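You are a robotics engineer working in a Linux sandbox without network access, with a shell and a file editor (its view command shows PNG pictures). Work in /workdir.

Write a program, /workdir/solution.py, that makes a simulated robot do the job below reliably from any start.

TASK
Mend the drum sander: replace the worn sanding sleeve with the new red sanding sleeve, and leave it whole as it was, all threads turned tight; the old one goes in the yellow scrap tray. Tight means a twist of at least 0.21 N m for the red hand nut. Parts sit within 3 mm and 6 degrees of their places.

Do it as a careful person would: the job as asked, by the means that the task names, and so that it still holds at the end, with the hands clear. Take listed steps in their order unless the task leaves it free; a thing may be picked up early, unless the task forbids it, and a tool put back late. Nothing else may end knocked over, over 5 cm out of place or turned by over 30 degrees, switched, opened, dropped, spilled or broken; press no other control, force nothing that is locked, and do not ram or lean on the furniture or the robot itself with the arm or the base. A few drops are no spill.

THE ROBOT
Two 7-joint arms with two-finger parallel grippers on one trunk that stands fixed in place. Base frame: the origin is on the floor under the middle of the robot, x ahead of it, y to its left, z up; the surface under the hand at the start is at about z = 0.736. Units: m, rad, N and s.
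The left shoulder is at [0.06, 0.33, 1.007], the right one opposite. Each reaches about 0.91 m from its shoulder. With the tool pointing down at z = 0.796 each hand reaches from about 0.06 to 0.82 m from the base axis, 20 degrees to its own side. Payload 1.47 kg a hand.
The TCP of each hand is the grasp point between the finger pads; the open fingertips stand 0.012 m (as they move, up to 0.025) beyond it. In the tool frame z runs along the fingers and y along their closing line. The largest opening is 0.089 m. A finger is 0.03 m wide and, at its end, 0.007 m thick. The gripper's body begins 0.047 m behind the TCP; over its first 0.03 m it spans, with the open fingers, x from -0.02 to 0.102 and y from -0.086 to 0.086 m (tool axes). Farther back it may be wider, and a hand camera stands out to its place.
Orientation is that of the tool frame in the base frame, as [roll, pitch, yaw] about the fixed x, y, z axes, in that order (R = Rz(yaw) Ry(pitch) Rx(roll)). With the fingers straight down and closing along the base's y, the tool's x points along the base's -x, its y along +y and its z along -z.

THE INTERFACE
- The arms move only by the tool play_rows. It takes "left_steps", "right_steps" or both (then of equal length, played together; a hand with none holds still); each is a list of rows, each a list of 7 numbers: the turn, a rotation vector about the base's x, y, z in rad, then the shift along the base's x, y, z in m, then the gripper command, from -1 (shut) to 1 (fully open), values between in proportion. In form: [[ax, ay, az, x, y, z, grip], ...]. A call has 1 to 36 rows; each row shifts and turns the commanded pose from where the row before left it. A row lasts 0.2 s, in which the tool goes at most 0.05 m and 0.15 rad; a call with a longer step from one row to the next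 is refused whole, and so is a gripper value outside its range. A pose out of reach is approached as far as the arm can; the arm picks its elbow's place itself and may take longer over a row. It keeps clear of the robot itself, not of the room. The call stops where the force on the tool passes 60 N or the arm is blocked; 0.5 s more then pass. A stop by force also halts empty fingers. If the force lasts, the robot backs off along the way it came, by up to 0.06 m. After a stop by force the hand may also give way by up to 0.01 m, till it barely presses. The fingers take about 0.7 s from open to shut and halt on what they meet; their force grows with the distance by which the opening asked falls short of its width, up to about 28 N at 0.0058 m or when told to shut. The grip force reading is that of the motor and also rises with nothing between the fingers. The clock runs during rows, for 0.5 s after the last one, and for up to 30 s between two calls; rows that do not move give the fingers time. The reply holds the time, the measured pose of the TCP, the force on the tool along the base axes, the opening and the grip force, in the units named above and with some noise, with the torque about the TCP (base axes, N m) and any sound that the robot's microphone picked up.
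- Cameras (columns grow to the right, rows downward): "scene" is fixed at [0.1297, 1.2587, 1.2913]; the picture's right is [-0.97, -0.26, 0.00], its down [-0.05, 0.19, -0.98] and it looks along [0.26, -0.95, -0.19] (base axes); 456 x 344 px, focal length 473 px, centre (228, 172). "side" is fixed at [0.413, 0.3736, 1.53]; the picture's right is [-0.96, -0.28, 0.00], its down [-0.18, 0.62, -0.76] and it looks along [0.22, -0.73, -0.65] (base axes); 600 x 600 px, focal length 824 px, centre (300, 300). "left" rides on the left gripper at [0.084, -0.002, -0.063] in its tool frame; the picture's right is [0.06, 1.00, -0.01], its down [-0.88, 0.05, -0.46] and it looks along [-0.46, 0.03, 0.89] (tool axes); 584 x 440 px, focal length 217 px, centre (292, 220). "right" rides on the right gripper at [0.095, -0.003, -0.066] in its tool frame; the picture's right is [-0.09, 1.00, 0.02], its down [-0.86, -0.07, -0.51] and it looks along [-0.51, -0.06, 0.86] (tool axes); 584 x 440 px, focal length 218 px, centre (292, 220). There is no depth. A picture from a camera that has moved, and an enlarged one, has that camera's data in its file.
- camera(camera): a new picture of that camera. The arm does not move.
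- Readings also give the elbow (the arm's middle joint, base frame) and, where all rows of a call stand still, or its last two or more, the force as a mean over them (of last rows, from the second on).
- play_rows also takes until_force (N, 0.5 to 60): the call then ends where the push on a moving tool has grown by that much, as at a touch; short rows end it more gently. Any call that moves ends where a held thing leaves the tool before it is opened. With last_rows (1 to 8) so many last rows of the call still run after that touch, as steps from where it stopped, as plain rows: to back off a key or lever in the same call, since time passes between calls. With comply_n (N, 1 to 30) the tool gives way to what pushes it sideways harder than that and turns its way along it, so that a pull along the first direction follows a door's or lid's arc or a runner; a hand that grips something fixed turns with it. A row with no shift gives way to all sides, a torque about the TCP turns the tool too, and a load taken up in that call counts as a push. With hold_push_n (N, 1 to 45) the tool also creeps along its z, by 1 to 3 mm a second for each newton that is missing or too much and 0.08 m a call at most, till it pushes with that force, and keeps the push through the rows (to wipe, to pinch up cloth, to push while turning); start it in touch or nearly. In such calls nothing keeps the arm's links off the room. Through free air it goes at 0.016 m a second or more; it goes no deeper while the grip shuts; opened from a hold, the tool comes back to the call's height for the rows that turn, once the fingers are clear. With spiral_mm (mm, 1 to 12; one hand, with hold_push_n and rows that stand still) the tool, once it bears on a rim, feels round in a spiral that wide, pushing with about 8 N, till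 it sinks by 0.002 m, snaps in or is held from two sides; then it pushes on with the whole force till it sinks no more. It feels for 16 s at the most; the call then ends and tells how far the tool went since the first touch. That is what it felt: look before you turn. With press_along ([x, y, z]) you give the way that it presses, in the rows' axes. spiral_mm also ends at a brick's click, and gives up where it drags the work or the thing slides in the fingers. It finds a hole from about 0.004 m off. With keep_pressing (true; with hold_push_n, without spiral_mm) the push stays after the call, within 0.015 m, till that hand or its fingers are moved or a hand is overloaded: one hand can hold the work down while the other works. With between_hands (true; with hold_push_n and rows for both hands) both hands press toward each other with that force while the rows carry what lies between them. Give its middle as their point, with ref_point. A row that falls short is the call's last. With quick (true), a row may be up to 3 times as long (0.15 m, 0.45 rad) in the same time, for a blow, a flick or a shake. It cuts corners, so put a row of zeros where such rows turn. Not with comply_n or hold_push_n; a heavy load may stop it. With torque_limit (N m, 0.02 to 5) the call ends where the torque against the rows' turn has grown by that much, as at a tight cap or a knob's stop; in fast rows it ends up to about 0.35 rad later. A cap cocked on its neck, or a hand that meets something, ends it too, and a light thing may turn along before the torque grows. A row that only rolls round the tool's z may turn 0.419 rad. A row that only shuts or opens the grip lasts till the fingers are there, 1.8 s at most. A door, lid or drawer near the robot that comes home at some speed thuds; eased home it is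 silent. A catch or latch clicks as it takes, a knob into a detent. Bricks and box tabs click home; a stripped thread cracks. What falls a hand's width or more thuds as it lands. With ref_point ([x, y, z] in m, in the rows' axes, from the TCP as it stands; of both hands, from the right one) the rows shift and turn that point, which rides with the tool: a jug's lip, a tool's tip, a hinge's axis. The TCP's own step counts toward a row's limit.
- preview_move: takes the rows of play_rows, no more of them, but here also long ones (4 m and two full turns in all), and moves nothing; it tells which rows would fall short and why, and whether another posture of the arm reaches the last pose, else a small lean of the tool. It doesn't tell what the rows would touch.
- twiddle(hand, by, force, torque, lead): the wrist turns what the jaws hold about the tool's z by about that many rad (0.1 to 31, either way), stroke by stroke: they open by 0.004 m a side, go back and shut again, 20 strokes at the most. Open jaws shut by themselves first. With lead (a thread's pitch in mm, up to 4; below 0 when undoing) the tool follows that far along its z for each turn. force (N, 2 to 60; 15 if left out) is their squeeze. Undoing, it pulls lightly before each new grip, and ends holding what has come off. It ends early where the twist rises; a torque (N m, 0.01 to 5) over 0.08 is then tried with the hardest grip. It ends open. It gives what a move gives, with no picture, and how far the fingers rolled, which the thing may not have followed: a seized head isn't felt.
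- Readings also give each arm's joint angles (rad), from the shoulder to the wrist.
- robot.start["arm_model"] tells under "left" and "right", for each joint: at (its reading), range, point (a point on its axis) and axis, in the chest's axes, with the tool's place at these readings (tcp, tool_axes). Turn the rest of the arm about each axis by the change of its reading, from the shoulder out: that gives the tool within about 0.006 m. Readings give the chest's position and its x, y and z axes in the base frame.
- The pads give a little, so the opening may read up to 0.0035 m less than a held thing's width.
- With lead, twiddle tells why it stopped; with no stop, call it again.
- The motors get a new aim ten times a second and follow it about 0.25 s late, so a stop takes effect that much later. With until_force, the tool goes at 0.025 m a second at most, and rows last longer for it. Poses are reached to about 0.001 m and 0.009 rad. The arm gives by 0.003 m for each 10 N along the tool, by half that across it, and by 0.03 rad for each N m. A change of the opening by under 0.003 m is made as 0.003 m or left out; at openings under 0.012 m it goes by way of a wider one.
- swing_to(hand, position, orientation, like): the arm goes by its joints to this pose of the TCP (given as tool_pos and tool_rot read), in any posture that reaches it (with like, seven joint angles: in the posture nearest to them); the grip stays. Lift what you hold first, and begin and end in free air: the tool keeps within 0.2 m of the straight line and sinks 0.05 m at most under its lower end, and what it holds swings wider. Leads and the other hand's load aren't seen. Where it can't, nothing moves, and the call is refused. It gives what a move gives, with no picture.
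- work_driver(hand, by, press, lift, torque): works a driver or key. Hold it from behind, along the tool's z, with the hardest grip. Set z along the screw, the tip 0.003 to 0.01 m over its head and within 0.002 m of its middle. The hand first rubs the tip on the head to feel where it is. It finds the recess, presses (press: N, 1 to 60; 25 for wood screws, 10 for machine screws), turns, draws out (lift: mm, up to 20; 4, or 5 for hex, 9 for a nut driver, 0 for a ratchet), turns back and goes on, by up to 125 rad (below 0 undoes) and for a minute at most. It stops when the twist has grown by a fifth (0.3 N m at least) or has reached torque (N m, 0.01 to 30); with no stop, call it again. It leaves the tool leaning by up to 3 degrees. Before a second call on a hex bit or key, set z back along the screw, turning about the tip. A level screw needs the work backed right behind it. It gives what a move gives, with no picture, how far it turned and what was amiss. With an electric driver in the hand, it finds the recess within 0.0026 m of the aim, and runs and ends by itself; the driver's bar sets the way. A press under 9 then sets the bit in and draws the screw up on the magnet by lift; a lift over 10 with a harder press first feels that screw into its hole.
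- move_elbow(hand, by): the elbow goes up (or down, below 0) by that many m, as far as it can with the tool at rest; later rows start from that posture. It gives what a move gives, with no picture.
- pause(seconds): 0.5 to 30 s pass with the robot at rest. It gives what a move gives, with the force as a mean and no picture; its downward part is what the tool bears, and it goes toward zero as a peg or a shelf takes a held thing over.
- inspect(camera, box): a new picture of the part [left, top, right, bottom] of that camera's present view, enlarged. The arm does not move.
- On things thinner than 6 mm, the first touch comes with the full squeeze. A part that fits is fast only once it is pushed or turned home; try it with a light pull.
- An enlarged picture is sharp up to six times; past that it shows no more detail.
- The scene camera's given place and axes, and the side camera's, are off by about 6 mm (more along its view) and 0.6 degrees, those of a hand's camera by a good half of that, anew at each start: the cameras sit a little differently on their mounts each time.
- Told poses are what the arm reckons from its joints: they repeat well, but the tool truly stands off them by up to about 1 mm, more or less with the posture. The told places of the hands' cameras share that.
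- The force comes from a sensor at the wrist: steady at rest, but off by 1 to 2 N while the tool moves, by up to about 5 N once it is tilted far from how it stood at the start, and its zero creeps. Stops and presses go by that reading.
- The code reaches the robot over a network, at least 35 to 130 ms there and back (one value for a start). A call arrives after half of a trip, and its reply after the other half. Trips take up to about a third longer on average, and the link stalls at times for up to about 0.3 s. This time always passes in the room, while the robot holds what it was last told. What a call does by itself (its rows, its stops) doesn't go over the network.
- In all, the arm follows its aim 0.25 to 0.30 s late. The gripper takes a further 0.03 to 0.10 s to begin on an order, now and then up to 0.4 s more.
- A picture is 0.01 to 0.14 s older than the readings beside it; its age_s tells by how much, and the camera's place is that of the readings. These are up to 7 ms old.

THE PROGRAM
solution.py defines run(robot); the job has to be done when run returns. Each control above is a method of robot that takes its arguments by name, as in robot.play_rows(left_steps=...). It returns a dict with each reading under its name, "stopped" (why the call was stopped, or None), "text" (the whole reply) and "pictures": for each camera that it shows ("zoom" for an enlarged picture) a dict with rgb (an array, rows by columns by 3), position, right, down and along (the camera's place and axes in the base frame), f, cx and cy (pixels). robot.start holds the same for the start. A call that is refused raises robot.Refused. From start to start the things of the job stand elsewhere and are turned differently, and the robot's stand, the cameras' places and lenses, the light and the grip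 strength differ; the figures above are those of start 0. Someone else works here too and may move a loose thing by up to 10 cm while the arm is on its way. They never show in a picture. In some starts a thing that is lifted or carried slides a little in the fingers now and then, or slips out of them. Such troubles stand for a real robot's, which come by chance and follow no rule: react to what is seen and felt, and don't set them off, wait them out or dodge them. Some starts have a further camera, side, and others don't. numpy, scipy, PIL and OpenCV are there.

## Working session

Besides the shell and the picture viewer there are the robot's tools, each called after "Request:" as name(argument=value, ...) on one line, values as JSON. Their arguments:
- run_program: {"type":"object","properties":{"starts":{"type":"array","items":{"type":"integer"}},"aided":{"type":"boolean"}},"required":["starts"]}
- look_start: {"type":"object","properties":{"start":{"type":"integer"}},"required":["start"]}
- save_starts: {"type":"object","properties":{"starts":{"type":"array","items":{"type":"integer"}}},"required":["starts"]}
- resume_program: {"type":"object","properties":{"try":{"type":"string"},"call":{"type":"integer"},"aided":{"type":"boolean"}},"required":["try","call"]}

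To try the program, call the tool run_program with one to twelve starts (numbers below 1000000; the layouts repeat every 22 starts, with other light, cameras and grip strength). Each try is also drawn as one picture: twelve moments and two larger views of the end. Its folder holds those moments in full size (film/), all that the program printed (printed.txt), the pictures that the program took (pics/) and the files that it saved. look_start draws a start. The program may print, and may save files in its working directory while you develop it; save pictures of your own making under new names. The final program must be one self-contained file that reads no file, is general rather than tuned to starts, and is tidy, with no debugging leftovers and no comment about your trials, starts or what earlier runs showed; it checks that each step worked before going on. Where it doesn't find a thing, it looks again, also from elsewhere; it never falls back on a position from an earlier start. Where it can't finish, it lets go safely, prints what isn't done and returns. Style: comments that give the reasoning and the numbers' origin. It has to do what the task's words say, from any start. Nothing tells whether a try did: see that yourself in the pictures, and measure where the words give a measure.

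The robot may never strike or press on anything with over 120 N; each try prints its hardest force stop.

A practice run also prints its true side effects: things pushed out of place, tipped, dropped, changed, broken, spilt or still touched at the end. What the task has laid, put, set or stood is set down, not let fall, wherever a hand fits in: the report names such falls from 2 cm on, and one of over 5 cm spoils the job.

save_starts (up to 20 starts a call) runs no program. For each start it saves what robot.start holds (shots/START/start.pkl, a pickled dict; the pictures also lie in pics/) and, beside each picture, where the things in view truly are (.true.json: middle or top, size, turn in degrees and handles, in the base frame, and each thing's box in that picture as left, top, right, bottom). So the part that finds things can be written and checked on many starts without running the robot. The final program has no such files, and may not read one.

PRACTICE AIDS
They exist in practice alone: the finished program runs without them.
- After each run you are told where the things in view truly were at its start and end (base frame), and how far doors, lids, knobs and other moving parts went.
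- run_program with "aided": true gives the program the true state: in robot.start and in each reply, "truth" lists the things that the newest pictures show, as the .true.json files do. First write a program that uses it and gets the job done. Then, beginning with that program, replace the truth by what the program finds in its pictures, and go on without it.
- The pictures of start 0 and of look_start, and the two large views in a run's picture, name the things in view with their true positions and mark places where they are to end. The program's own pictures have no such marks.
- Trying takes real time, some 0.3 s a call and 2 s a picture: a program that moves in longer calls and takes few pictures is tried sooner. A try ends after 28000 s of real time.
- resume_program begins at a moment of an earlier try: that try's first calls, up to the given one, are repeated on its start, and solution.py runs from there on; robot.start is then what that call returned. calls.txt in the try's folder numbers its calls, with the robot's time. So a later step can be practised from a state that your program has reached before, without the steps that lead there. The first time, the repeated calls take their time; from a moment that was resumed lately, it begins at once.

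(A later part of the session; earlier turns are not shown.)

```bash
cd /workdir && cat src/a_head.py src/b_parts.py src/c_vision.py
```

```text
"""Replace the worn sleeve of the drum sander.

The right arm does the work and its camera does the looking.  It surveys the
bench, undoes the hand nut, parks the parts that sit over the sleeve, stands
the worn sleeve in the scrap tray, slides the new one on, rebuilds the stack
and tightens the nut.  Each part is looked for just before it is taken,
measured in the fingers before it is fitted, and checked on its seat.

Units are m, rad and N unless a name or comment says otherwise.
"""
from collections import namedtuple

import cv2
import numpy as np
from scipy import ndimage, optimize
from scipy.spatial.transform import Rotation

MM = 0.001
DEG = np.pi / 180
UP = np.array([0.0, 0.0, 1.0])
UPRIGHT = np.eye(3)


class Trouble(Exception):
    """A step did not work."""


class Dropped(Trouble):
    """The held part has left the fingers."""


# ------------------------------------------------------------------ geometry

def turn(vector):
    return Rotation.from_rotvec(vector).as_matrix()


def turn_between(start, end):
    return Rotation.from_matrix(end @ np.swapaxes(start, -1, -2)).as_rotvec()


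def length(vectors):
    return np.linalg.norm(vectors, axis=-1)


def unit(vectors):
    return vectors / (length(vectors)[..., None] + 1e-12)


class Pose(namedtuple("Pose", "pos rot")):
    """A frame: its origin and its axes (columns) in the base frame."""

    def to_base(self, points):
        return np.asarray(points) @ self.rot.T + self.pos

    def to_own(self, points):
        return (np.asarray(points) - self.pos) @ self.rot

    def shifted(self, shift):
        return Pose(self.pos + shift, self.rot)

    def turned(self, vector, pivot):
        rot = turn(vector)
        return Pose(pivot + rot @ (self.pos - pivot), rot @ self.rot)

    def carried(self, before, after):
        """This frame after the frame it rides on went from before to after."""
        return Pose(after.to_base(before.to_own(self.pos)),
                    after.rot @ before.rot.T @ self.rot)


def stacked(poses):
    """Many poses as one whose fields have a leading axis."""
    return Pose(*map(np.array, zip(*poses)))


def heading_of(rot):
    """The compass direction of the camera's side of a tool."""
    return np.arctan2(rot[0, 1], -rot[1, 1])


def lean_of(rot):
    """A tool's lean; over 0 where the camera's side is on top."""
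    return np.arctan2(rot[2, 0], -rot[2, 2])


def wrapped(angle):
    return (angle + np.pi) % (2 * np.pi) - np.pi


def line(start, end, step=0.04):
    """Poses after start up to end, each within the limits of one row."""
    shift, vector = end.pos - start.pos, turn_between(start.rot, end.rot)
    count = int(max(length(shift) / step, length(vector) / 0.14)) + 1
    return [Pose(start.pos + shift * k, turn(vector * k) @ start.rot)
            for k in np.arange(1, count + 1) / count]


def attitude(heading, lean=0.0):
    """Tool axes with the camera toward heading and the closing line level.

    The hand leans away from the camera's side, so the camera comes on top.
    """
    down = np.diag([1.0, -1.0, -1.0])
    return turn(heading * UP) @ turn([0, -lean, 0]) @ down


# --------------------------------------------------------------- the gripper

WIDEST = 0.089
FINGER_HALF_WIDTH = 0.015


def fingertip(opening):
    """How far the tips stand beyond the TCP.

    The fingers ride on 55 mm links, which gives the 12 mm (open) to 25 mm
    (shut) of the data sheet.
    """
    across = 0.0355 - (WIDEST - opening) / 2
    return np.sqrt(0.055 ** 2 - across ** 2) - 0.030


def fingers_hide(points, eye, opening):
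    """Which points (tool frame) a finger, its link or the palm hides."""
    half, tip = opening / 2, fingertip(opening)
    boxes = [((-0.016, half + 0.0007, -0.030), (0.016, half + 0.012, tip + MM)),
             ((-0.020, half + 0.003, -0.050), (0.020, half + 0.030, tip - 0.028)),
             ((-0.022, 0.0, -0.090), (0.022, 0.090, -0.044))]
    hidden = np.zeros(len(points), bool)
    for mirror in ([1, 1, 1], [1, -1, 1]):
        origin, ray = eye * mirror, (points - eye) * mirror + 1e-9
        for low, high in boxes:
            one, other = (low - origin) / ray, (high - origin) / ray
            enter = np.minimum(one, other).max(axis=1)
            leave = np.maximum(one, other).min(axis=1)
            hidden |= (enter < leave) & (enter < 1) & (leave > 0)
    return hidden


# ----------------------------------------------------------------- the parts

# A ring of a turned part, in mm: outer and bore radius, lower and upper face
# over the part's foot, middle, and whether its edges show sharply.
Ring = namedtuple("Ring", "radius bore foot top x y sharp", defaults=(0, 0, True))

# Sizes were measured in enlarged pictures and with the fingers.  They hold at
# scale 1; the scale of the sander at hand is measured on it.
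NUT = [Ring(12.5, 6.2, 0, 7.5), Ring(17.1, 6.45, 7.5, 22.0)] + [
    Ring(5.9, 0, 7.5, 22.0, 16.25 * np.cos(k * 60 * DEG), 16.25 * np.sin(k * 60 * DEG))
    for k in range(6)]
WASHER = [Ring(17.1, 8.65, 0, 5.1)]
WHEEL = [Ring(18.2, 8.55, 18.0, 34.7), Ring(28.55, 8.55, 1.0, 18.0),
         Ring(50.0, 8.55, 0, 17.5, sharp=False)]
SPACER = [Ring(13.67, 8.6, 0, 20.1)]
FLANGE = [Ring(29.4, 8.6, 0, 7.9)]
SLEEVE = [Ring(28.0, 25.95, 0, 59.9)]
DRUM = [Ring(25.3, 0, 0, 61.1)]

# An upright cylinder that the hand has to keep out of.
Post = namedtuple("Post", "x y foot top radius")


class Square(namedtuple("Square", "middle yaw half")):
    """The outline of the base plate or the tray, at the height of its top."""

    def margin(self, point):
        """How far inside the outline a point lies."""
        return self.half - abs((point - self.middle) @ turn(self.yaw * UP))[:2].max()

    def posts(self, solid):
        side = np.linspace([self.half, -self.half, 0], [self.half, self.half, 0], 10, False)
        rim = self.middle + np.vstack([side @ turn((self.yaw + k * 90 * DEG) * UP).T for k in range(4)])
        core = [Post(*self.middle[:2], 0.0, self.middle[2], self.half)] if solid else []
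        return core + [Post(x, y, 0.0, top, 0.0) for x, y, top in rim]


class Part:
    """A turned part: its shape, and the pose of the middle of its foot.

    While it is lost, pose tells only where to begin looking.
    """

    def __init__(self, name, rings, scale=1.0, pose=None):
        self.name, self.rings, self.scale, self.pose = name, rings, scale, pose
        self.lost = pose is None

    def at(self, pose, scale=None):
        """The same part, supposed elsewhere."""
        return Part(self.name, self.rings, scale or self.scale, pose)

    def found_at(self, pose):
        self.pose, self.lost = pose, False

    def resting(self, spot, rot):
        """The same part so turned, with its middle over a spot that it lies on."""
        part = self.at(Pose(spot, rot))
        return self.at(part.pose.shifted(spot - np.r_[part.middle[:2], part.lowest]))

    def spins(self):
        """The part as it may be turned about its axis, where that shows."""
        return [self.at(self.pose.turned(angle * DEG * self.axis, self.middle))
                for angle in (range(-30, 30, 10) if self.rings is NUT else [0])]

    @property
    def mm(self):
        return self.scale * MM

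    @property
    def height(self):
        return max(ring.top for ring in self.rings) * self.mm

    @property
    def radius(self):
        return max(ring.radius + np.hypot(ring.x, ring.y) for ring in self.rings) * self.mm

    @property
    def axis(self):
        return self.pose.rot[:, 2]

    @property
    def middle(self):
        return self.pose.pos + self.axis * self.height / 2

    @property
    def tilt(self):
        return np.arccos(np.clip(self.axis[2], -1, 1))

    @property
    def lowest(self):
        return self.pose.pos[2] + self.mm * min(
            self.pose.rot[2] @ [ring.x, ring.y, face] - ring.radius * np.sin(self.tilt)
            for ring in self.rings for face in (ring.foot, ring.top))

    def posts(self):
        """Upright cylinders round the part's rings."""
        flat, steep, posts = abs(self.axis[2]), np.sin(self.tilt), []
        for ring in self.rings:
            radius, half = ring.radius * self.mm, (ring.top - ring.foot) / 2 * self.mm
            x, y, z = self.pose.to_base(np.multiply([ring.x, ring.y, ring.foot], self.mm) + half * UP)
            reach = flat * half + steep * radius
            posts.append(Post(x, y, z - reach, z + reach, np.hypot(radius, steep * half)))
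        return posts

    def _cuts(self, starts, ends):
        """Which lines (own frame, mm) run through the part's material."""
        ray = ends - starts + 1e-9
        flat = ray[:, :2]
        cut = np.zeros(len(starts), bool)
        for ring in self.rings:
            off = starts[:, :2] - [ring.x, ring.y]
            faces = ([[ring.foot], [ring.top]] - starts[:, 2]) / ray[:, 2]
            enter, leave = np.clip(np.sort(faces, axis=0), 0, 1)
            nearest = np.clip(-(off * flat).sum(1) / (flat ** 2).sum(1), enter, leave)
            near, first, last = (length(off + flat * k[:, None]) for k in (nearest, enter, leave))
            cut |= (leave > enter) & (near < ring.radius) & (np.maximum(first, last) > ring.bore)
        return cut

    def hides(self, points, eye):
        return self._cuts(self.pose.to_own(points) / self.mm, self.pose.to_own(eye) / self.mm)

    def edges(self, eye, spacing=1.5):
        """Points (own frame, mm) and tangents of the edges seen from eye."""
        eye = self.pose.to_own(eye) / self.mm
        points, tangents, outward = [], [], []

        def add(ring, radius, angles, heights, side, face):
            angles, heights = np.broadcast_arrays(angles, heights)
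            radial = np.c_[np.cos(angles), np.sin(angles), 0 * angles]
            points.append(radius * radial + [ring.x, ring.y, 0] + np.outer(heights, UP))
            tangents.append(np.cross(UP, radial) if face else UP + 0 * radial)
            outward.append(side * radial + face * UP)

        for ring in self.rings:
            if not ring.sharp:
                continue
            for radius, side in ((ring.radius, 1), (ring.bore, -1)):
                angles = np.linspace(0, 2 * np.pi, int(2 * np.pi * radius / spacing), False)
                add(ring, radius, angles, ring.top, side, 1)
                add(ring, radius, angles, ring.foot, side, -1)
            off = eye[:2] - [ring.x, ring.y]
            if length(off) > 1.5 * ring.radius:
                heights = np.arange(ring.foot + spacing, ring.top, spacing)
                for way in (1, -1):
                    graze = np.arctan2(off[1], off[0]) + way * np.arccos(ring.radius / length(off))
                    add(ring, ring.radius, graze, heights, 1, 0)
        points, tangents, outward = map(np.vstack, (points, tangents, outward))
        beside = points + 0.2 * outward
        buried = self._cuts(beside, points + 0.2 * outward * [1, 1, -1])
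        shown = ~self._cuts(beside, eye) & ~buried
        return points[shown], tangents[shown]


# -------------------------------------------------------------------- vision

# Hue and half its spread in degrees, least and most saturation and least
# brightness, all with the grey table taken as white.
COLOURS = {"red": (2, 22, 0.36, 1, 0), "yellow": (47, 13, 0.45, 1, 0),
           "blue": (220, 35, 0.3, 1, 0), "table": (0, 180, 0, 0.25, 0.4)}


class View:
    """A picture of the hand camera, with the hand as it then stood."""

    def __init__(self, picture, tool, opening):
        self.rgb, self.focal = picture["rgb"], picture["f"]
        self.centre = np.array([picture["cx"], picture["cy"]]) - 0.5
        self.size = np.array(self.rgb.shape[1::-1])
        self.told = Pose(np.array(picture["position"]),
                         np.c_[picture["right"], picture["down"], picture["along"]])
        self.camera, self.tool, self.opening = self.told, tool, opening
        self.white = None
        self._fields = {}

    def calibrate(self, error):
        """Allow for the camera's shift and turn on its bracket (tool axes)."""
        self.camera = Pose(self.told.pos + self.tool.rot @ error[:3],
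                           turn(self.tool.rot @ error[3:]) @ self.told.rot)

    def project(self, points):
        own = self.camera.to_own(points)
        return self.centre + self.focal * own[..., :2] / np.maximum(own[..., 2:], MM)

    def rays(self, pixels):
        own = np.c_[(pixels - self.centre) / self.focal, np.ones(len(pixels))]
        return unit(own) @ self.camera.rot.T

    def pixel_size(self, point):
        return max(self.camera.to_own(point)[2], 0.02) / self.focal

    def sees(self, points, others=()):
        pixels = self.project(points)
        seen = np.all((pixels > 2) & (pixels < self.size - 3), axis=1)
        seen &= ~fingers_hide(self.tool.to_own(points), self.tool.to_own(self.camera.pos),
                              self.opening)
        for other in others:
            seen &= ~other.hides(points, self.camera.pos)
        return seen

    def sample(self, image, pixels):
        column, row = np.moveaxis(np.clip(np.rint(pixels), 0, self.size - 1).astype(int), -1, 0)
        return image[row, column]

    def is_colour(self, colour, points):
        if colour not in self._fields:
            image = cv2.GaussianBlur((self.rgb / self.white + 0.02).astype(np.float32), (0, 0), 0.8)
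            hue, saturation, value = cv2.split(cv2.cvtColor(image, cv2.COLOR_RGB2HSV))
            middle, spread, least, most, darkest = COLOURS[colour]
            self._fields[colour] = ((abs((hue - middle + 180) % 360 - 180) <= spread)
                                    & (saturation >= least) & (saturation <= most)
                                    & (value >= darkest))
        return self.sample(self._fields[colour], self.project(points))

    def edge_field(self, blur):
        """Edge strength, and the same squashed to 0..1, as complex pictures.

        The squared gradient of each colour is summed, so that the phase is
        twice the edge's direction whichever side is brighter.  Logarithms
        make an edge in the hand's shadow count as much as one in the light.
        """
        if blur not in self._fields:
            image = cv2.GaussianBlur(np.log(self.rgb.astype(np.float32) + 15), (0, 0), blur)
            slope = np.gradient(image, axis=1) + 1j * np.gradient(image, axis=0)
            field, energy = (slope ** 2).sum(axis=2), (abs(slope) ** 2).sum(axis=2)
            self._fields[blur] = field, field / (energy + 3 * np.median(energy))
        return self._fields[blur]

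    def outline(self, part, others=(), spacing=1.5):
        """The part's visible edge points (own frame, mm), their places in
        the base frame and their normals in the picture (complex)."""
        own, tangents = part.edges(self.camera.pos, spacing)
        points = part.pose.to_base(own * part.mm)
        along = unit(self.project(part.pose.to_base((own + 0.1 * tangents) * part.mm))
                     - self.project(points))
        seen = self.sees(points, others)
        return own[seen], points[seen], (along[:, 1] - 1j * along[:, 0])[seen]

    def blur_for(self, part, size):
        """The blur in pixels that is about so large at the part."""
        return max(0.8, round(2 * size / self.pixel_size(part.middle)) / 2)

    def match(self, part, shifts=((0, 0, 0),), others=(), spacing=1.5):
        """How well the part's edges, at each shift, run along the picture's:
        1 if all do, about 0 by chance."""
        _, points, normals = self.outline(part, others, spacing)
        field = self.edge_field(self.blur_for(part, 0.5 * MM))[1]
        found = self.sample(field, self.project(points + np.asarray(shifts)[:, None]))
        # Less than 10 cm of edge in sight is too little to be sure of a part.
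        return (found * np.conj(normals) ** 2).real.sum(axis=1) / max(len(points), 100 / spacing)

    def nearest_edges(self, part, points, normals, reach):
        """Pixels along each normal to the strongest edge, and its weight."""
        blur = self.blur_for(part, 0.2 * MM)
        reach = max(2.0, reach / self.pixel_size(part.middle))
        steps = np.linspace(-reach, reach, 41)
        spots = (self.project(points) @ [1, 1j])[:, None] + normals[:, None] * steps
        strength, sureness = (
            (ndimage.map_coordinates(field, [spots.imag, spots.real], order=1)
             * np.conj(normals[:, None]) ** 2).real for field in self.edge_field(blur))
        strength = np.sqrt(np.maximum(strength, 0))
        peak = strength == ndimage.maximum_filter1d(strength, 5, axis=1)
        peak[:, [0, -1]] = False
        best = (peak * np.sqrt(strength) * (1 - 0.6 * (steps / reach) ** 2)).argmax(axis=1)
        rows = np.arange(len(points))
        return steps[best], np.maximum(sureness[rows, best], 0) * peak[rows, best]


def best_guess(guesses, views, shifts, others=()):
    """Of all the guesses at all the shifts, the one that matches best."""
    if not guesses:
        raise Trouble("nothing of the right colour is in sight")
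    scores = np.array([sum(view.match(guess, shifts, others) for view in views) for guess in guesses])
    guess, shift = np.unravel_index(scores.argmax(), scores.shape)
    return guesses[guess].at(guesses[guess].pose.shifted(shifts[shift]))


def fit(part, views, slack, others=()):
    """Lay the part's edges on those of the pictures.

    slack tells how far off the guess may be: shift and turn along the base
    axes, then scale.  Returns the fitted part and its match.
    """
    slack = np.asarray(slack, float)

    def changed(amounts):
        change = amounts * slack
        return part.at(part.pose.turned(change[3:6], part.middle).shifted(change[:3]),
                       part.scale + change[6])

    amounts = np.zeros(7)
    for reach in np.array([2.5, 2.0, 1.5, 1.2, 1.0, 0.8, 0.8]) * MM:
        matrix, vector = np.eye(7), -amounts
        now = changed(amounts)
        nudged = [changed(amounts + 0.01 * step) for step in np.eye(7)]
        for view in views:
            own, points, normals = view.outline(now, others)
            if len(own) < 10:
                continue
            offsets, weights = view.nearest_edges(now, points, normals, reach)
            moves = [view.project(other.pose.to_base(own * other.mm)) - view.project(points)
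                     for other in nudged]
            slopes = (np.array(moves) @ [1, 1j] * np.conj(normals)).real / 0.01
            noise = max(0.5, 0.4 * reach / view.pixel_size(now.middle))
            weights = weights / (noise ** 2 + offsets ** 2)
            matrix = matrix + (slopes * weights) @ slopes.T
            vector = vector + slopes @ (weights * offsets)
        amounts = amounts + np.linalg.solve(matrix, vector)
    fitted = changed(amounts)
    return fitted, np.mean([view.match(fitted, others=others)[0] for view in views])


def grid(reach, step, axes=((1, 0, 0), (0, 1, 0))):
    """Shifts that fill a square spanned by two axes."""
    ticks = np.arange(-int(reach / step), int(reach / step) + 1) * step
    return np.stack(np.meshgrid(ticks, ticks), axis=-1).reshape(-1, 2) @ np.asarray(axes, float)


def ray_gaps(one, other, pixels, other_pixels):
    """By how much matched rays miss each other, and their two lengths."""
    rays, other_rays = one.rays(pixels), other.rays(other_pixels)
    normal = np.cross(rays, other_rays)
    size = length(normal) + 1e-9
    base = other.camera.pos - one.camera.pos
    ranges = [(np.cross(base, r) * normal).sum(1) / size ** 2 for r in (other_rays, rays)]
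    return normal @ base / size, np.array(ranges)


def bracket_error(views):
    """The camera's true shift and turn on its bracket.

    Its told place is some 3 mm off, more than the fits allow.  With the true
    place, the rays to one feature from any two poses of the hand meet.
    """
    sift = cv2.SIFT_create(1500, contrastThreshold=0.02, enable_precise_upscale=True)
    features, pairs = [], []
    for view in views:
        view.calibrate(np.zeros(6))
        keys, words = sift.detectAndCompute(cv2.cvtColor(view.rgb, cv2.COLOR_RGB2GRAY), None)
        if len(keys) < 10:
            continue
        pixels = np.array([key.pt for key in keys])
        for other, other_pixels, other_words in features:
            matches = np.array([(best.queryIdx, best.trainIdx) for best, second
                                in cv2.BFMatcher().knnMatch(words, other_words, k=2)
                                if best.distance < 0.75 * second.distance], int).reshape(-1, 2)
            here, there = pixels[matches[:, 0]], other_pixels[matches[:, 1]]
            gaps, ranges = ray_gaps(view, other, here, there)
            # Features that keep their pixel are on the fingers.
            good = ((abs(gaps) < 0.015) & (ranges.min(axis=0) > 0.15) & (ranges.max(axis=0) < 0.7)
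                    & (length(here - there) > 3))
            if good.sum() > 3:
                pairs.append(((view, other, here[good], there[good]),
                              length(ranges.T[good]) / view.focal))
        features.append((view, pixels, words))
    if len(pairs) < len(views):
        raise Trouble("the pictures show too little to calibrate the camera")

    def misses(error):
        for view in views:
            view.calibrate(error)
        return np.concatenate([ray_gaps(*pair)[0] / pixel for pair, pixel in pairs])

    error = np.zeros(6)
    for loss, pixels in (("soft_l1", 0.5), ("cauchy", 0.3)):
        error = optimize.least_squares(misses, error, loss=loss, f_scale=pixels, x_scale=0.003).x
    return error


def colour_share(views, colour, points, least_views=1, others=()):
    """For each point, the share of the views that show the colour there;
    NaN where too few views see the point."""
    flat = points.reshape(-1, 3)
    seen = np.array([view.sees(flat, others) for view in views])
    hits = (seen & [view.is_colour(colour, flat) for view in views]).sum(axis=0)
    count = seen.sum(axis=0)
    return (hits / np.where(count >= least_views, count, np.nan)).reshape(points.shape[:-1])


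def disc_mean(image, radius):
    """The mean over a disc (radius in cells) round each cell."""
    ticks = np.arange(-int(radius), int(radius) + 1)
    disc = np.hypot(*np.meshgrid(ticks, ticks)) <= radius
    return cv2.filter2D(np.nan_to_num(image.astype(float)), -1, disc / disc.sum())


def peaks(score, least):
    """The cells where a score is highest in its neighbourhood, best first."""
    cells = np.argwhere((score == ndimage.maximum_filter(score, 9)) & (score > least))
    return sorted(map(tuple, cells), key=lambda cell: -score[cell])


def find_square(views, colour, near, reach, halves, others=()):
    """The level square that holds the most of a colour and the least of
    anything else, and by what share of its area the colour wins."""
    step = 0.0025
    ticks = np.arange(-int((reach + 0.1) / step), int((reach + 0.1) / step) + 1) * step
    points = near + np.stack(np.broadcast_arrays(ticks[:, None], ticks, 0), axis=-1)
    votes = np.nan_to_num(2 * colour_share(views, colour, points, others=others) - 1)
    ticks = ticks[abs(ticks) < 0.1]
    options = []
    for yaw in np.arange(0, 90, 3) * DEG:
        turned = (ticks[:, None] + 1j * ticks) * np.exp(-1j * yaw)
        for half in halves:
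            inside = np.maximum(abs(turned.real), abs(turned.imag)) < half
            score = cv2.filter2D(votes, -1, inside * 1.0, borderType=cv2.BORDER_CONSTANT)
            score[length(points - near) > reach + MM] = -np.inf
            cell = np.unravel_index(score.argmax(), score.shape)
            options.append((score[cell], Square(points[cell], yaw, half), score[cell] / inside.sum()))
    return max(options, key=lambda option: option[0])[1:]


def change(before, after, points, others):
    """How much each point's colour differs between two pictures from one
    place (0 to 1); NaN where the others or the fingers hide it."""
    seen = after.sees(points.reshape(-1, 3), others).reshape(points.shape[:-1])
    old, new = (view.sample(np.log(cv2.GaussianBlur(view.rgb + np.float32(15), (0, 0), 1.2)),
                            view.project(points)) for view in (before, after))
    # The arm's shadow is soft and wide, and so drops out with the local mean.
    shift = (new - old) * seen[..., None]
    shift -= cv2.GaussianBlur(shift.clip(-0.15, 0.15), (0, 0), 10)
    return np.where(ndimage.binary_erosion(seen), ((length(shift) - 0.06) / 0.15).clip(0, 1), np.nan)


def stereo_points(one, other):
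    """Surface points from two views that look down from the same height."""
    base = other.camera.pos - one.camera.pos
    across = unit(np.cross(-UP, base))
    axes = np.c_[unit(base), across, np.cross(unit(base), across)]
    focal, size, centre = 210, (640, 660), (380, 330)
    lens = np.array([[focal, 0, centre[0]], [0, focal, centre[1]], [0, 0, 1]])
    images, valid = [], []
    for view in (one, other):
        own = np.array([[view.focal, 0, view.centre[0]], [0, view.focal, view.centre[1]], [0, 0, 1]])
        warp = lens @ axes.T @ view.camera.rot @ np.linalg.inv(own)
        image = cv2.GaussianBlur(view.rgb * (120 / np.median(view.rgb)), (0, 0), 0.6)
        images.append(cv2.warpPerspective(image.clip(0, 255).astype(np.uint8), warp, size))
        pixels = np.indices(view.size).T.reshape(-1, 2)
        seen = view.sees(view.camera.pos + view.rays(pixels)).reshape(view.size[::-1])
        seen = cv2.warpPerspective(seen.astype(np.uint8), warp, size)
        valid.append(cv2.erode(seen, np.ones((9, 9))))
    matcher = cv2.StereoSGBM_create(0, 112, 5, P1=600, P2=2400, disp12MaxDiff=1, preFilterCap=31,
                                    uniquenessRatio=10, speckleWindowSize=60, speckleRange=1,
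                                    mode=cv2.STEREO_SGBM_MODE_HH)
    disparity = matcher.compute(*images).astype(np.float32) / 16
    row, column = np.indices(disparity.shape, np.float32)

    def matched(image):
        return cv2.remap(image, column - disparity, row, cv2.INTER_LINEAR)

    def smooth(image):
        return cv2.GaussianBlur(image, (0, 0), 3)

    # The matcher also fills in plain faces by guess: keep only the pixels
    # whose texture truly agrees.
    left, right = (grey - smooth(grey) for grey in (images[0].mean(2), matched(images[1]).mean(2)))
    agreement = smooth(left * right) / np.sqrt((smooth(left ** 2) + 0.3) * (smooth(right ** 2) + 0.3))
    good = (disparity > 3) & (valid[0] & matched(valid[1]) > 0) & (agreement > 0.6)
    rays = np.c_[column[good] - centre[0], row[good] - centre[1], np.full(good.sum(), focal)]
    return one.camera.pos + (rays * (length(base) / disparity[good])[:, None]) @ axes.T
```

```bash
cd /workdir && cat src/d_bench.py src/e_arm.py src/f_plan.py
```

```text
# ----------------------------------------------------------------- the bench

class Bench:
    """The table's height, and how high things stand on each cell of it."""

    CELL = 0.01
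    CORNER = np.array([-0.2, -1.0])
    SHAPE = (140, 160)
    TALLEST = 30  # cells; what no ray has passed is taken to be this high

    def __init__(self, pairs):
        clouds = [stereo_points(*pair) for pair in pairs]
        levels = np.concatenate([cloud[cloud[:, 0] > 0.35, 2] for cloud in clouds])
        counts, bins = np.histogram(levels, np.arange(0.6, 0.9, 0.004))
        if counts.max() < 5000:
            raise Trouble("the table is not in sight")
        self.table = np.median(levels[abs(levels - bins[counts.argmax()] - 0.002) < 0.008])

        hits = [self._count(cloud) for cloud in clouds]
        agreed = sum(ndimage.maximum_filter(hit, 3) >= 3 for hit in hits) >= 2
        solid = agreed & (sum(hits) >= 5)
        # Plain faces give no points, so free room is proved instead: the air
        # is clear wherever the camera has looked through it at a surface.
        passes = 0
        for (view, _), cloud in zip(pairs, clouds):
            sure = ndimage.map_coordinates(solid, self._cells(cloud).T, order=0)
            cloud = cloud[sure | (abs(cloud[:, 2] - self.table) < 0.008)][::2]
            for share in np.arange(0, 0.65, 0.012):
                passes = passes + self._count(cloud + share * (view.camera.pos - cloud))
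        layers = np.arange(self.TALLEST + 1)
        carved = ndimage.median_filter(np.where(passes >= 3, layers, self.TALLEST).min(axis=2), 3)
        self.heights = np.maximum(carved, (solid * layers).max(axis=2))

        # The robot's black stand is as high as the table, so colour counts too.
        views = {view for pair in pairs for view in pair}
        flat = ndimage.binary_closing(solid[..., 0], iterations=2)
        flat &= colour_share(views, "table", self.points(0.0)) > 0.4
        labels, _ = ndimage.label(ndimage.binary_opening(flat, iterations=2))
        self.bare = labels == np.bincount(labels[labels > 0]).argmax()
        top = np.argwhere(self.bare)
        rim = ~ndimage.binary_erosion(self._hull(top), iterations=3)
        self.heights[rim] = (solid * layers).max(axis=2)[rim]
        # Walls may stand along the table's back and right end.  Toward the
        # robot and to the left the room is open; the slants allow for a table
        # turned by 12 degrees.
        room = self._hull(np.vstack([top, top + [-70, 15], top + [-12, 60], top + [-82, 75]]))
        self.heights[~room] = 3 * self.TALLEST
        self._distance = None

    def _cells(self, points):
        return (points - np.r_[self.CORNER, self.table]) / self.CELL

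    def _count(self, points):
        shape = self.SHAPE + (self.TALLEST + 1,)
        cells = np.rint(self._cells(points)).astype(int)
        cells = cells[np.all((cells >= 0) & (cells < shape), axis=1)]
        return np.bincount(np.ravel_multi_index(cells.T, shape),
                           minlength=np.prod(shape)).reshape(shape)

    def _hull(self, cells):
        corners = cv2.convexHull(cells[:, ::-1].astype(np.int32))
        return cv2.fillConvexPoly(np.zeros(self.SHAPE, np.uint8), corners, 1) > 0

    def points(self, height, split=1):
        """The cells, each split so many times, at a height over the table."""
        cells = np.moveaxis(np.indices(np.multiply(self.SHAPE, split)), 0, -1)
        return np.insert(self.CORNER + cells * self.CELL / split, 2, self.table + height, axis=-1)

    def forget(self, middle, radius, height):
        """Take a thing out of the map that is kept track of by itself."""
        inside = length(self.points(0.0)[..., :2] - middle[:2]) < radius
        self.heights[inside & (self.heights * self.CELL < height)] = 0
        self._distance = None

    def shun(self, middle):
        """Lay nothing more down at this place."""
        self.bare &= length(self.points(0.0)[..., :2] - middle[:2]) > 0.03

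    def bare_radius(self):
        """For each cell, how far bare table reaches round it."""
        bare = ndimage.binary_closing(self.bare) & (self.heights <= 1)
        return ndimage.distance_transform_edt(bare) * self.CELL

    def distance(self, points):
        """From each point to the nearest thing that stands on the table."""
        if self._distance is None:
            heights = np.where(self.heights > 1, self.heights, -1)
            air = np.arange(3 * self.TALLEST) > heights[..., None]
            self._distance = (ndimage.distance_transform_edt(air) - 0.5) * self.CELL
        return ndimage.map_coordinates(self._distance, np.moveaxis(self._cells(points), -1, 0),
                                       order=1, mode="nearest")


# ------------------------------------------------------------------- the arm

# Lengths read off robot.start["arm_model"].
SHOULDER = np.array([0.06, -0.33, 1.007])
ARM_LENGTH = 0.645   # shoulder to wrist, nearly stretched
HAND_LENGTH = 0.247  # wrist to TCP, along the tool
WRIST_OFFSET = 0.076  # wrist to the tool's axis


def bearing(point):
    return np.arctan2(point[1] - SHOULDER[1], point[0] - SHOULDER[0])


def spare_reach(tool):
    shoulder = tool.to_own(SHOULDER)
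    return ARM_LENGTH - np.hypot(length(shoulder[:2]) - WRIST_OFFSET, shoulder[2] + HAND_LENGTH)


class Chain:
    """The arm's links; works on many postures at once."""

    def __init__(self, start, side):
        model = start["arm_model"][side]
        chest = Pose(np.array(start["chest position"]), np.transpose(start["chest axes"]))
        self.zero, self.limits = np.array(model["at"]), np.transpose(model["range"])
        self.points, self.axes = chest.to_base(model["point"]), unit(model["axis"] @ chest.rot.T)
        self.tool = Pose(chest.to_base(model["tcp"]), chest.rot @ np.transpose(model["tool_axes"]))

    def unfold(self, postures):
        """The tool's poses, and a point on each joint's axis and that axis."""
        shift, rot = np.zeros((len(postures), 3)), np.tile(UPRIGHT, (len(postures), 1, 1))
        points, axes = [], []
        for point, axis, angles in zip(self.points, self.axes, (postures - self.zero).T):
            points.append(rot @ point + shift)
            axes.append(rot @ axis)
            rot = turn(axes[-1] * angles[:, None]) @ rot
            shift = points[-1] - rot @ point
        tools = Pose(rot @ self.tool.pos + shift, rot @ self.tool.rot)
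        return tools, np.stack(points, axis=1), np.stack(axes, axis=1)

    def follow(self, postures, goals, rounds=3):
        """Bring the tool to the goals with the least joint motion, as the
        robot does in rows.  Returns the postures, and which are sound."""
        for _ in range(rounds):
            tools, points, axes = self.unfold(postures)
            errors = np.c_[goals.pos - tools.pos, turn_between(tools.rot, goals.rot)]
            effects = np.concatenate([np.cross(axes, tools.pos[:, None] - points), axes], axis=2)
            damped = np.swapaxes(effects, 1, 2) @ effects + 2e-4 * np.eye(6)
            steps = (effects @ np.linalg.solve(damped, errors[..., None]))[..., 0]
            postures = postures + steps / np.maximum(1, abs(steps).max(axis=1) / 0.3)[:, None]
        within = (postures > self.limits[0] + 0.1) & (postures < self.limits[1] - 0.1)
        return postures, within.all(axis=1) & (length(errors) < 0.005)

    def solve(self, goals, swing=0.0):
        """Postures with the elbow up, or swung aside, and the wrist unwound."""
        facing = bearing((goals.pos - HAND_LENGTH * goals.rot[:, :, 2]).T)
        rots = np.moveaxis(goals.rot, 0, -1)
        seeds = np.broadcast_arrays(facing + swing, 0.3, -swing, 2.0, 0.0,
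                                    1.0 - 1.3 * lean_of(rots), wrapped(facing - heading_of(rots)))
        return self.follow(np.transpose(seeds), goals, rounds=25)


class Arm:
    """One arm: its latest readings and its moves.

    Rows are steps from the commanded pose, so that is kept as aim; the
    measured pose, tool, scatters round it by half a millimetre.
    """

    def __init__(self, robot, side):
        self.robot, self.side = robot, side
        self.chain = Chain(robot.start, side)
        self.asked_opening = WIDEST
        self.least_opening = 0.0  # under this, what was held is gone
        self._read(robot.start)

    def _read(self, reply, aim=None):
        """Take in a reply; returns why the arm stopped early, if it did."""
        def reading(name):
            return np.array(reply[f"{self.side}_{name}"])

        self.tool = Pose(reading("tool_pos"),
                         Rotation.from_euler("xyz", reading("tool_rot")).as_matrix())
        self.force, self.moment = reading("contact_force"), reading("moment")
        self.opening, self.squeeze = float(reading("gripper_width")), float(reading("grasp_force"))
        self.joints = reading("joint angles")
        stop = reply.get("stopped") or ("out of reach" if "out of reach" in reply["text"] else None)
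        self.aim = self.tool if stop or aim is None else aim
        gone = self.opening < self.least_opening or self.squeeze < 1.5 or "left the tool" in str(stop)
        if self.least_opening and gone:
            raise Dropped("it slipped out of the fingers")
        return stop

    def play(self, poses, **options):
        """Go through the poses; returns why the arm stopped early, if it did."""
        grip = 2 * self.asked_opening / WIDEST - 1
        for first in range(0, len(poses), 36):
            part = poses[first:first + 36]
            rows = [np.r_[turn_between(a.rot, b.rot), b.pos - a.pos, grip].tolist()
                    for a, b in zip([self.aim] + part, part)]
            try:
                reply = self.robot.play_rows(**{f"{self.side}_steps": rows}, **options)
            except self.robot.Refused as refusal:
                raise Trouble(str(refusal)) from refusal
            stop = self._read(reply, part[-1])
            if stop:
                return stop
        return None

    def rest(self, seconds=0.5):
        self._read(self.robot.pause(seconds=seconds), self.aim)

    def go(self, goal):
        """Move straight through free air."""
        for _ in range(3):
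            stop = self.play(line(self.aim, goal) + [goal])
            if stop:
                raise Trouble(stop)
            if length(self.tool.pos - goal.pos) < 1.5 * MM:
                return
            self.aim = self.tool

    def swing(self, goal, posture):
        """Move through free air by the joints, into a chosen posture; tells
        whether the robot found a way."""
        try:
            reply = self.robot.swing_to(
                hand=self.side, position=goal.pos.tolist(), like=posture.tolist(),
                orientation=Rotation.from_matrix(goal.rot).as_euler("xyz").tolist())
        except self.robot.Refused:
            return False
        stop = self._read(reply, goal)
        if stop:
            raise Trouble(stop)
        return True

    def settle(self, goal, tolerance=(0.5, 0.5, 1.0)):
        """Go to a pose, and try to come within so many mm along each axis."""
        self.go(goal)
        for _ in range(6):
            error = self.tool.pos - goal.pos
            if length(error / tolerance) < MM:
                break
            self.aim = self.aim.shifted(0.5 * error)
            self.go(goal)

    def feel(self, height, force=4.0):
        """Take the TCP straight up or down to a height, or until something
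        resists; tells whether it did.

        The reading wavers by 1 to 2 N in motion, so a stop counts only if it
        comes again at the same place.
        """
        start, last = self.aim, None
        for _ in range(5):
            end = start.shifted((height - start.pos[2]) * UP)
            stop = self.play(line(self.aim, end, step=0.004), until_force=force)
            if not stop:
                return False
            if "as was asked" not in stop:
                raise Trouble(stop)
            self.aim = start.shifted((self.tool.pos[2] - start.pos[2]) * UP)
            if last is not None and abs(self.tool.pos[2] - last) < 0.5 * MM:
                break
            last = self.tool.pos[2]
        return True

    def feel_round(self, force):
        """Push down and search in a spiral for the place where it sinks in."""
        self.play([self.aim] * 5, hold_push_n=force, press_along=[0, 0, -1], spiral_mm=3)
        self.aim = self.tool

    def set_fingers(self, opening):
        self.asked_opening, self.least_opening = min(opening, WIDEST), 0.0
        self.play([self.aim] * 2)


class Camera:
    """The camera on an arm's hand."""

    def __init__(self, robot, arm):
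        self.robot, self.arm = robot, arm
        self.first = View(robot.start["pictures"][arm.side], arm.tool, arm.opening)
        self.place = self.first.tool.to_own(self.first.told.pos)
        self.error, self.white = np.zeros(6), None

    def _view(self, picture):
        view = View(picture, self.arm.tool, self.arm.opening)
        view.calibrate(self.error)
        view.white = self.white
        return view

    def calibrate(self, views):
        self.error = bracket_error(views)
        # Most of what the hand sees is the grey table.
        self.white = np.median([view.rgb[::4, ::4] for view in views], axis=(0, 1, 2))
        for view in views:
            view.calibrate(self.error)
            view.white = self.white

    def tool_for(self, place, heading=0.0, lean=33 * DEG):
        """The tool pose for a place of the camera; at this lean it looks straight down."""
        rot = attitude(heading, lean)
        return Pose(place - rot @ self.place, rot)

    def look(self):
        return self._view(self.robot.camera(camera=self.arm.side)["pictures"][self.arm.side])

    def look_closely(self, middle, radius):
        """An enlarged picture of a ball of room."""
        tool, first = self.arm.tool, self.first
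        ball = middle + radius * np.vstack([UPRIGHT, -UPRIGHT]) @ tool.rot.T
        pixels = first.project(first.tool.to_base(tool.to_own(ball)))
        half = first.size / 2 * np.clip((np.ptp(pixels, axis=0) / first.size).max(), 1 / 6, 0.9)
        centre = np.clip(pixels.mean(axis=0), half, first.size - half)
        box = [int(edge) for edge in np.r_[centre - half, centre + half]]
        return self._view(self.robot.inspect(camera=self.arm.side, box=box)["pictures"]["zoom"])


# ------------------------------------------------------------ keeping clear

class Planner:
    """Picks postures and ways that keep hand and arm clear of everything.

    Things that are not in the bench's map are passed in as posts.
    """

    WANTED = 0.035  # more room than this earns nothing

    def __init__(self, arm, camera, bench):
        self.arm, self.chain, self.camera, self.bench = arm, arm.chain, camera, bench

    def _hand_balls(self, opening, load):
        """Balls (x, y, z, radius; tool frame) round fingers, palm, camera and load."""
        half = opening / 2
        balls = [(0, 0, -0.16, 0.05), (0, 0, -0.205, 0.05), (0, 0, -0.25, 0.055),
                 (-0.045, 0, -0.11, 0.03), (0.055, 0, -0.105, 0.018),
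                 (*(self.camera.place + [0.006, 0, -0.01]), 0.03)]
        for side in (1, -1):
            balls += [(x, side * (half + 0.005), z, 0.011)
                      for x in (-0.008, 0.008) for z in (0.012, -0.008)]
            balls += [(0, side * (half + 0.018), -0.035, 0.018), (0, side * 0.025, -0.078, 0.03),
                      (0, side * (half + 0.022), -0.06, 0.02), (0, side * 0.015, -0.115, 0.042)]
        if load:
            rim = [load.radius * np.r_[np.cos(angle), np.sin(angle)] for angle in np.arange(10) * 36 * DEG]
            balls += [(*self.arm.tool.to_own(load.pose.to_base([x, y, z])), 0.003)
                      for x, y in rim + [(0, 0)] for z in (0, load.height)]
        return np.array(balls)

    def room(self, postures, opening, posts, load=None):
        """The least free room round hand and forearm in each posture."""
        tools, points, axes = self.chain.unfold(postures)
        hand = self._hand_balls(opening, load)
        # The elbow's housing stands out 0.125 m along its axis.
        links = [points[:, 3] + across * axes[:, 3] for across in (-0.065, 0.065)]
        links += [points[:, 5] - back * axes[:, 4] + across * axes[:, 5]
                  for back in (0, 0.08, 0.16) for across in (-0.03, 0.03)]
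        links += [points[:, 5] - 0.25 * axes[:, 4] + across * axes[:, 3] for across in (-0.05, 0.05)]
        middles = np.concatenate([tools.pos[:, None] + hand[:, :3] @ np.swapaxes(tools.rot, 1, 2),
                                  np.stack(links, axis=1)], axis=1)
        radii = np.r_[hand[:, 3], [0.06] * len(links)]
        room = self.bench.distance(middles)
        for post in posts:
            beyond = np.maximum(middles[..., 2] - post.top, post.foot - middles[..., 2]).clip(0)
            near = beyond < radii + self.WANTED
            beside = (length(middles[near, :2] - [post.x, post.y]) - post.radius).clip(0)
            room[near] = np.minimum(room[near], np.hypot(beside, beyond[near]))
        # Only the fingers are meant to come down to the table.
        floor = middles[..., 2] - self.bench.table + np.where(radii > 0.012, 0.015, np.inf)
        return (np.minimum(room, floor) - radii).min(axis=1)

    def _slide(self, postures, starts, shifts):
        """The postures along straight shifts of the tool, and which ways are sound."""
        trail, sound = [postures], True
        for share in np.linspace(0, 1, 9)[1:]:
            postures, fine = self.chain.follow(postures, starts.shifted(share * shifts))
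            sound = sound & fine
            trail.append(postures)
        return np.array(trail), sound

    def rate(self, tools, lift, opening, posts):
        """How well each tool pose can be reached from lift above it (the room
        left, so under 0 is bad), and the posture to have up there."""
        tools, merits, tops = stacked(tools), [], []
        for swing in (0.0, 0.7, -0.7, 1.4, -1.4):
            postures, solved = self.chain.solve(tools, swing)
            trail, sound = self._slide(postures, tools, lift * UP)
            room = np.min([self.room(between, opening, posts) for between in trail[::4]], axis=0)
            # Much joint motion over so short a way means a singular posture.
            unrest = abs(np.diff(trail, axis=0)).sum(axis=0).max(axis=1)
            merit = np.minimum(room, self.WANTED) - 0.015 * (unrest - 0.6).clip(0) - 0.005 * abs(swing)
            merits.append(np.where(solved & sound, merit, -1.0))
            tops.append(trail[-1])
        best = np.argmax(merits, axis=0), np.arange(len(tools.pos))
        return np.array(merits)[best], np.array(tops)[best]

    @staticmethod
    def _raised(tool, height, inward):
        """The pose at a height, drawn toward the shoulder as far as needed."""
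        toward = unit((SHOULDER - tool.pos) * [1, 1, 0])
        least = min(spare_reach(tool), 0.015)
        tool = tool.shifted(max(0, height - tool.pos[2]) * UP + inward * toward)
        for _ in range(30):
            if spare_reach(tool) >= least:
                break
            tool = tool.shifted(0.005 * toward)
        return tool

    def _best_way(self, goal, posture, posts, load, least_height):
        """The shortest roomy way: the poses between which to swing, and the
        posture to swing into.  None if there is none."""
        arm, table = self.arm, self.bench.table
        posts = posts + [Post(0, 0, 0, table + 0.01, np.inf)]
        ways = [(self._raised(arm.aim, height, first), self._raised(goal, height, second))
                for height in table + np.arange(least_height, 0.45, 0.03)
                for first, second in ((0, 0), (0.08, 0), (0, 0.08), (0.08, 0.08), (0.16, 0.16))]
        (up, up_sound), (down, down_sound) = (
            self._slide(np.tile(joints, (len(ways), 1)), end, stacked(vias).pos - end.pos)
            for joints, end, vias in zip((arm.joints, posture), (arm.aim, goal), zip(*ways)))
        trail = np.concatenate([up, np.linspace(up[-1], down[-1], 40), down[::-1]])
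        room = self.room(trail.reshape(-1, 7), arm.opening, posts, load).reshape(trail.shape[:2])
        path = self.chain.unfold(trail.reshape(-1, 7))[0].pos.reshape(len(trail), -1, 3)
        steps = length(np.diff(path, axis=0)) + 0.05 * abs(np.diff(trail, axis=0)).max(axis=2)
        tight = (1 - np.minimum(room[1:], room[:-1]) / self.WANTED).clip(0)
        costs = (steps * (1 + 40 * tight ** 2)).sum(axis=0)
        # A way may be as tight as its ends are, but no tighter; and the robot
        # refuses a swing that sags by 0.05 m.
        heights = path[len(up):-len(down), :, 2]
        free = (up_sound & down_sound & (heights.min(axis=0) > heights[[0, -1]].min(axis=0) - 0.035)
                & (room.min(axis=0) > min(room[0, 0], room[-1, 0], 0.009) - 0.003))
        best = np.where(free, costs, np.inf).argmin()
        return (*ways[best], down[-1, best]) if free.any() else None

    def travel(self, goal, posture, posts, load=None):
        """Go up, swing over and go down; tells whether there was a way."""
        for least_height in (0.12, 0.25, 0.35):
            way = self._best_way(goal, posture, posts, load, least_height)
            if not way:
                break
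            if length(way[0].pos - self.arm.aim.pos) > MM:
                self.arm.go(way[0])
            if self.arm.swing(*way[1:]):
                self.arm.go(goal)
                return True
        return False
```

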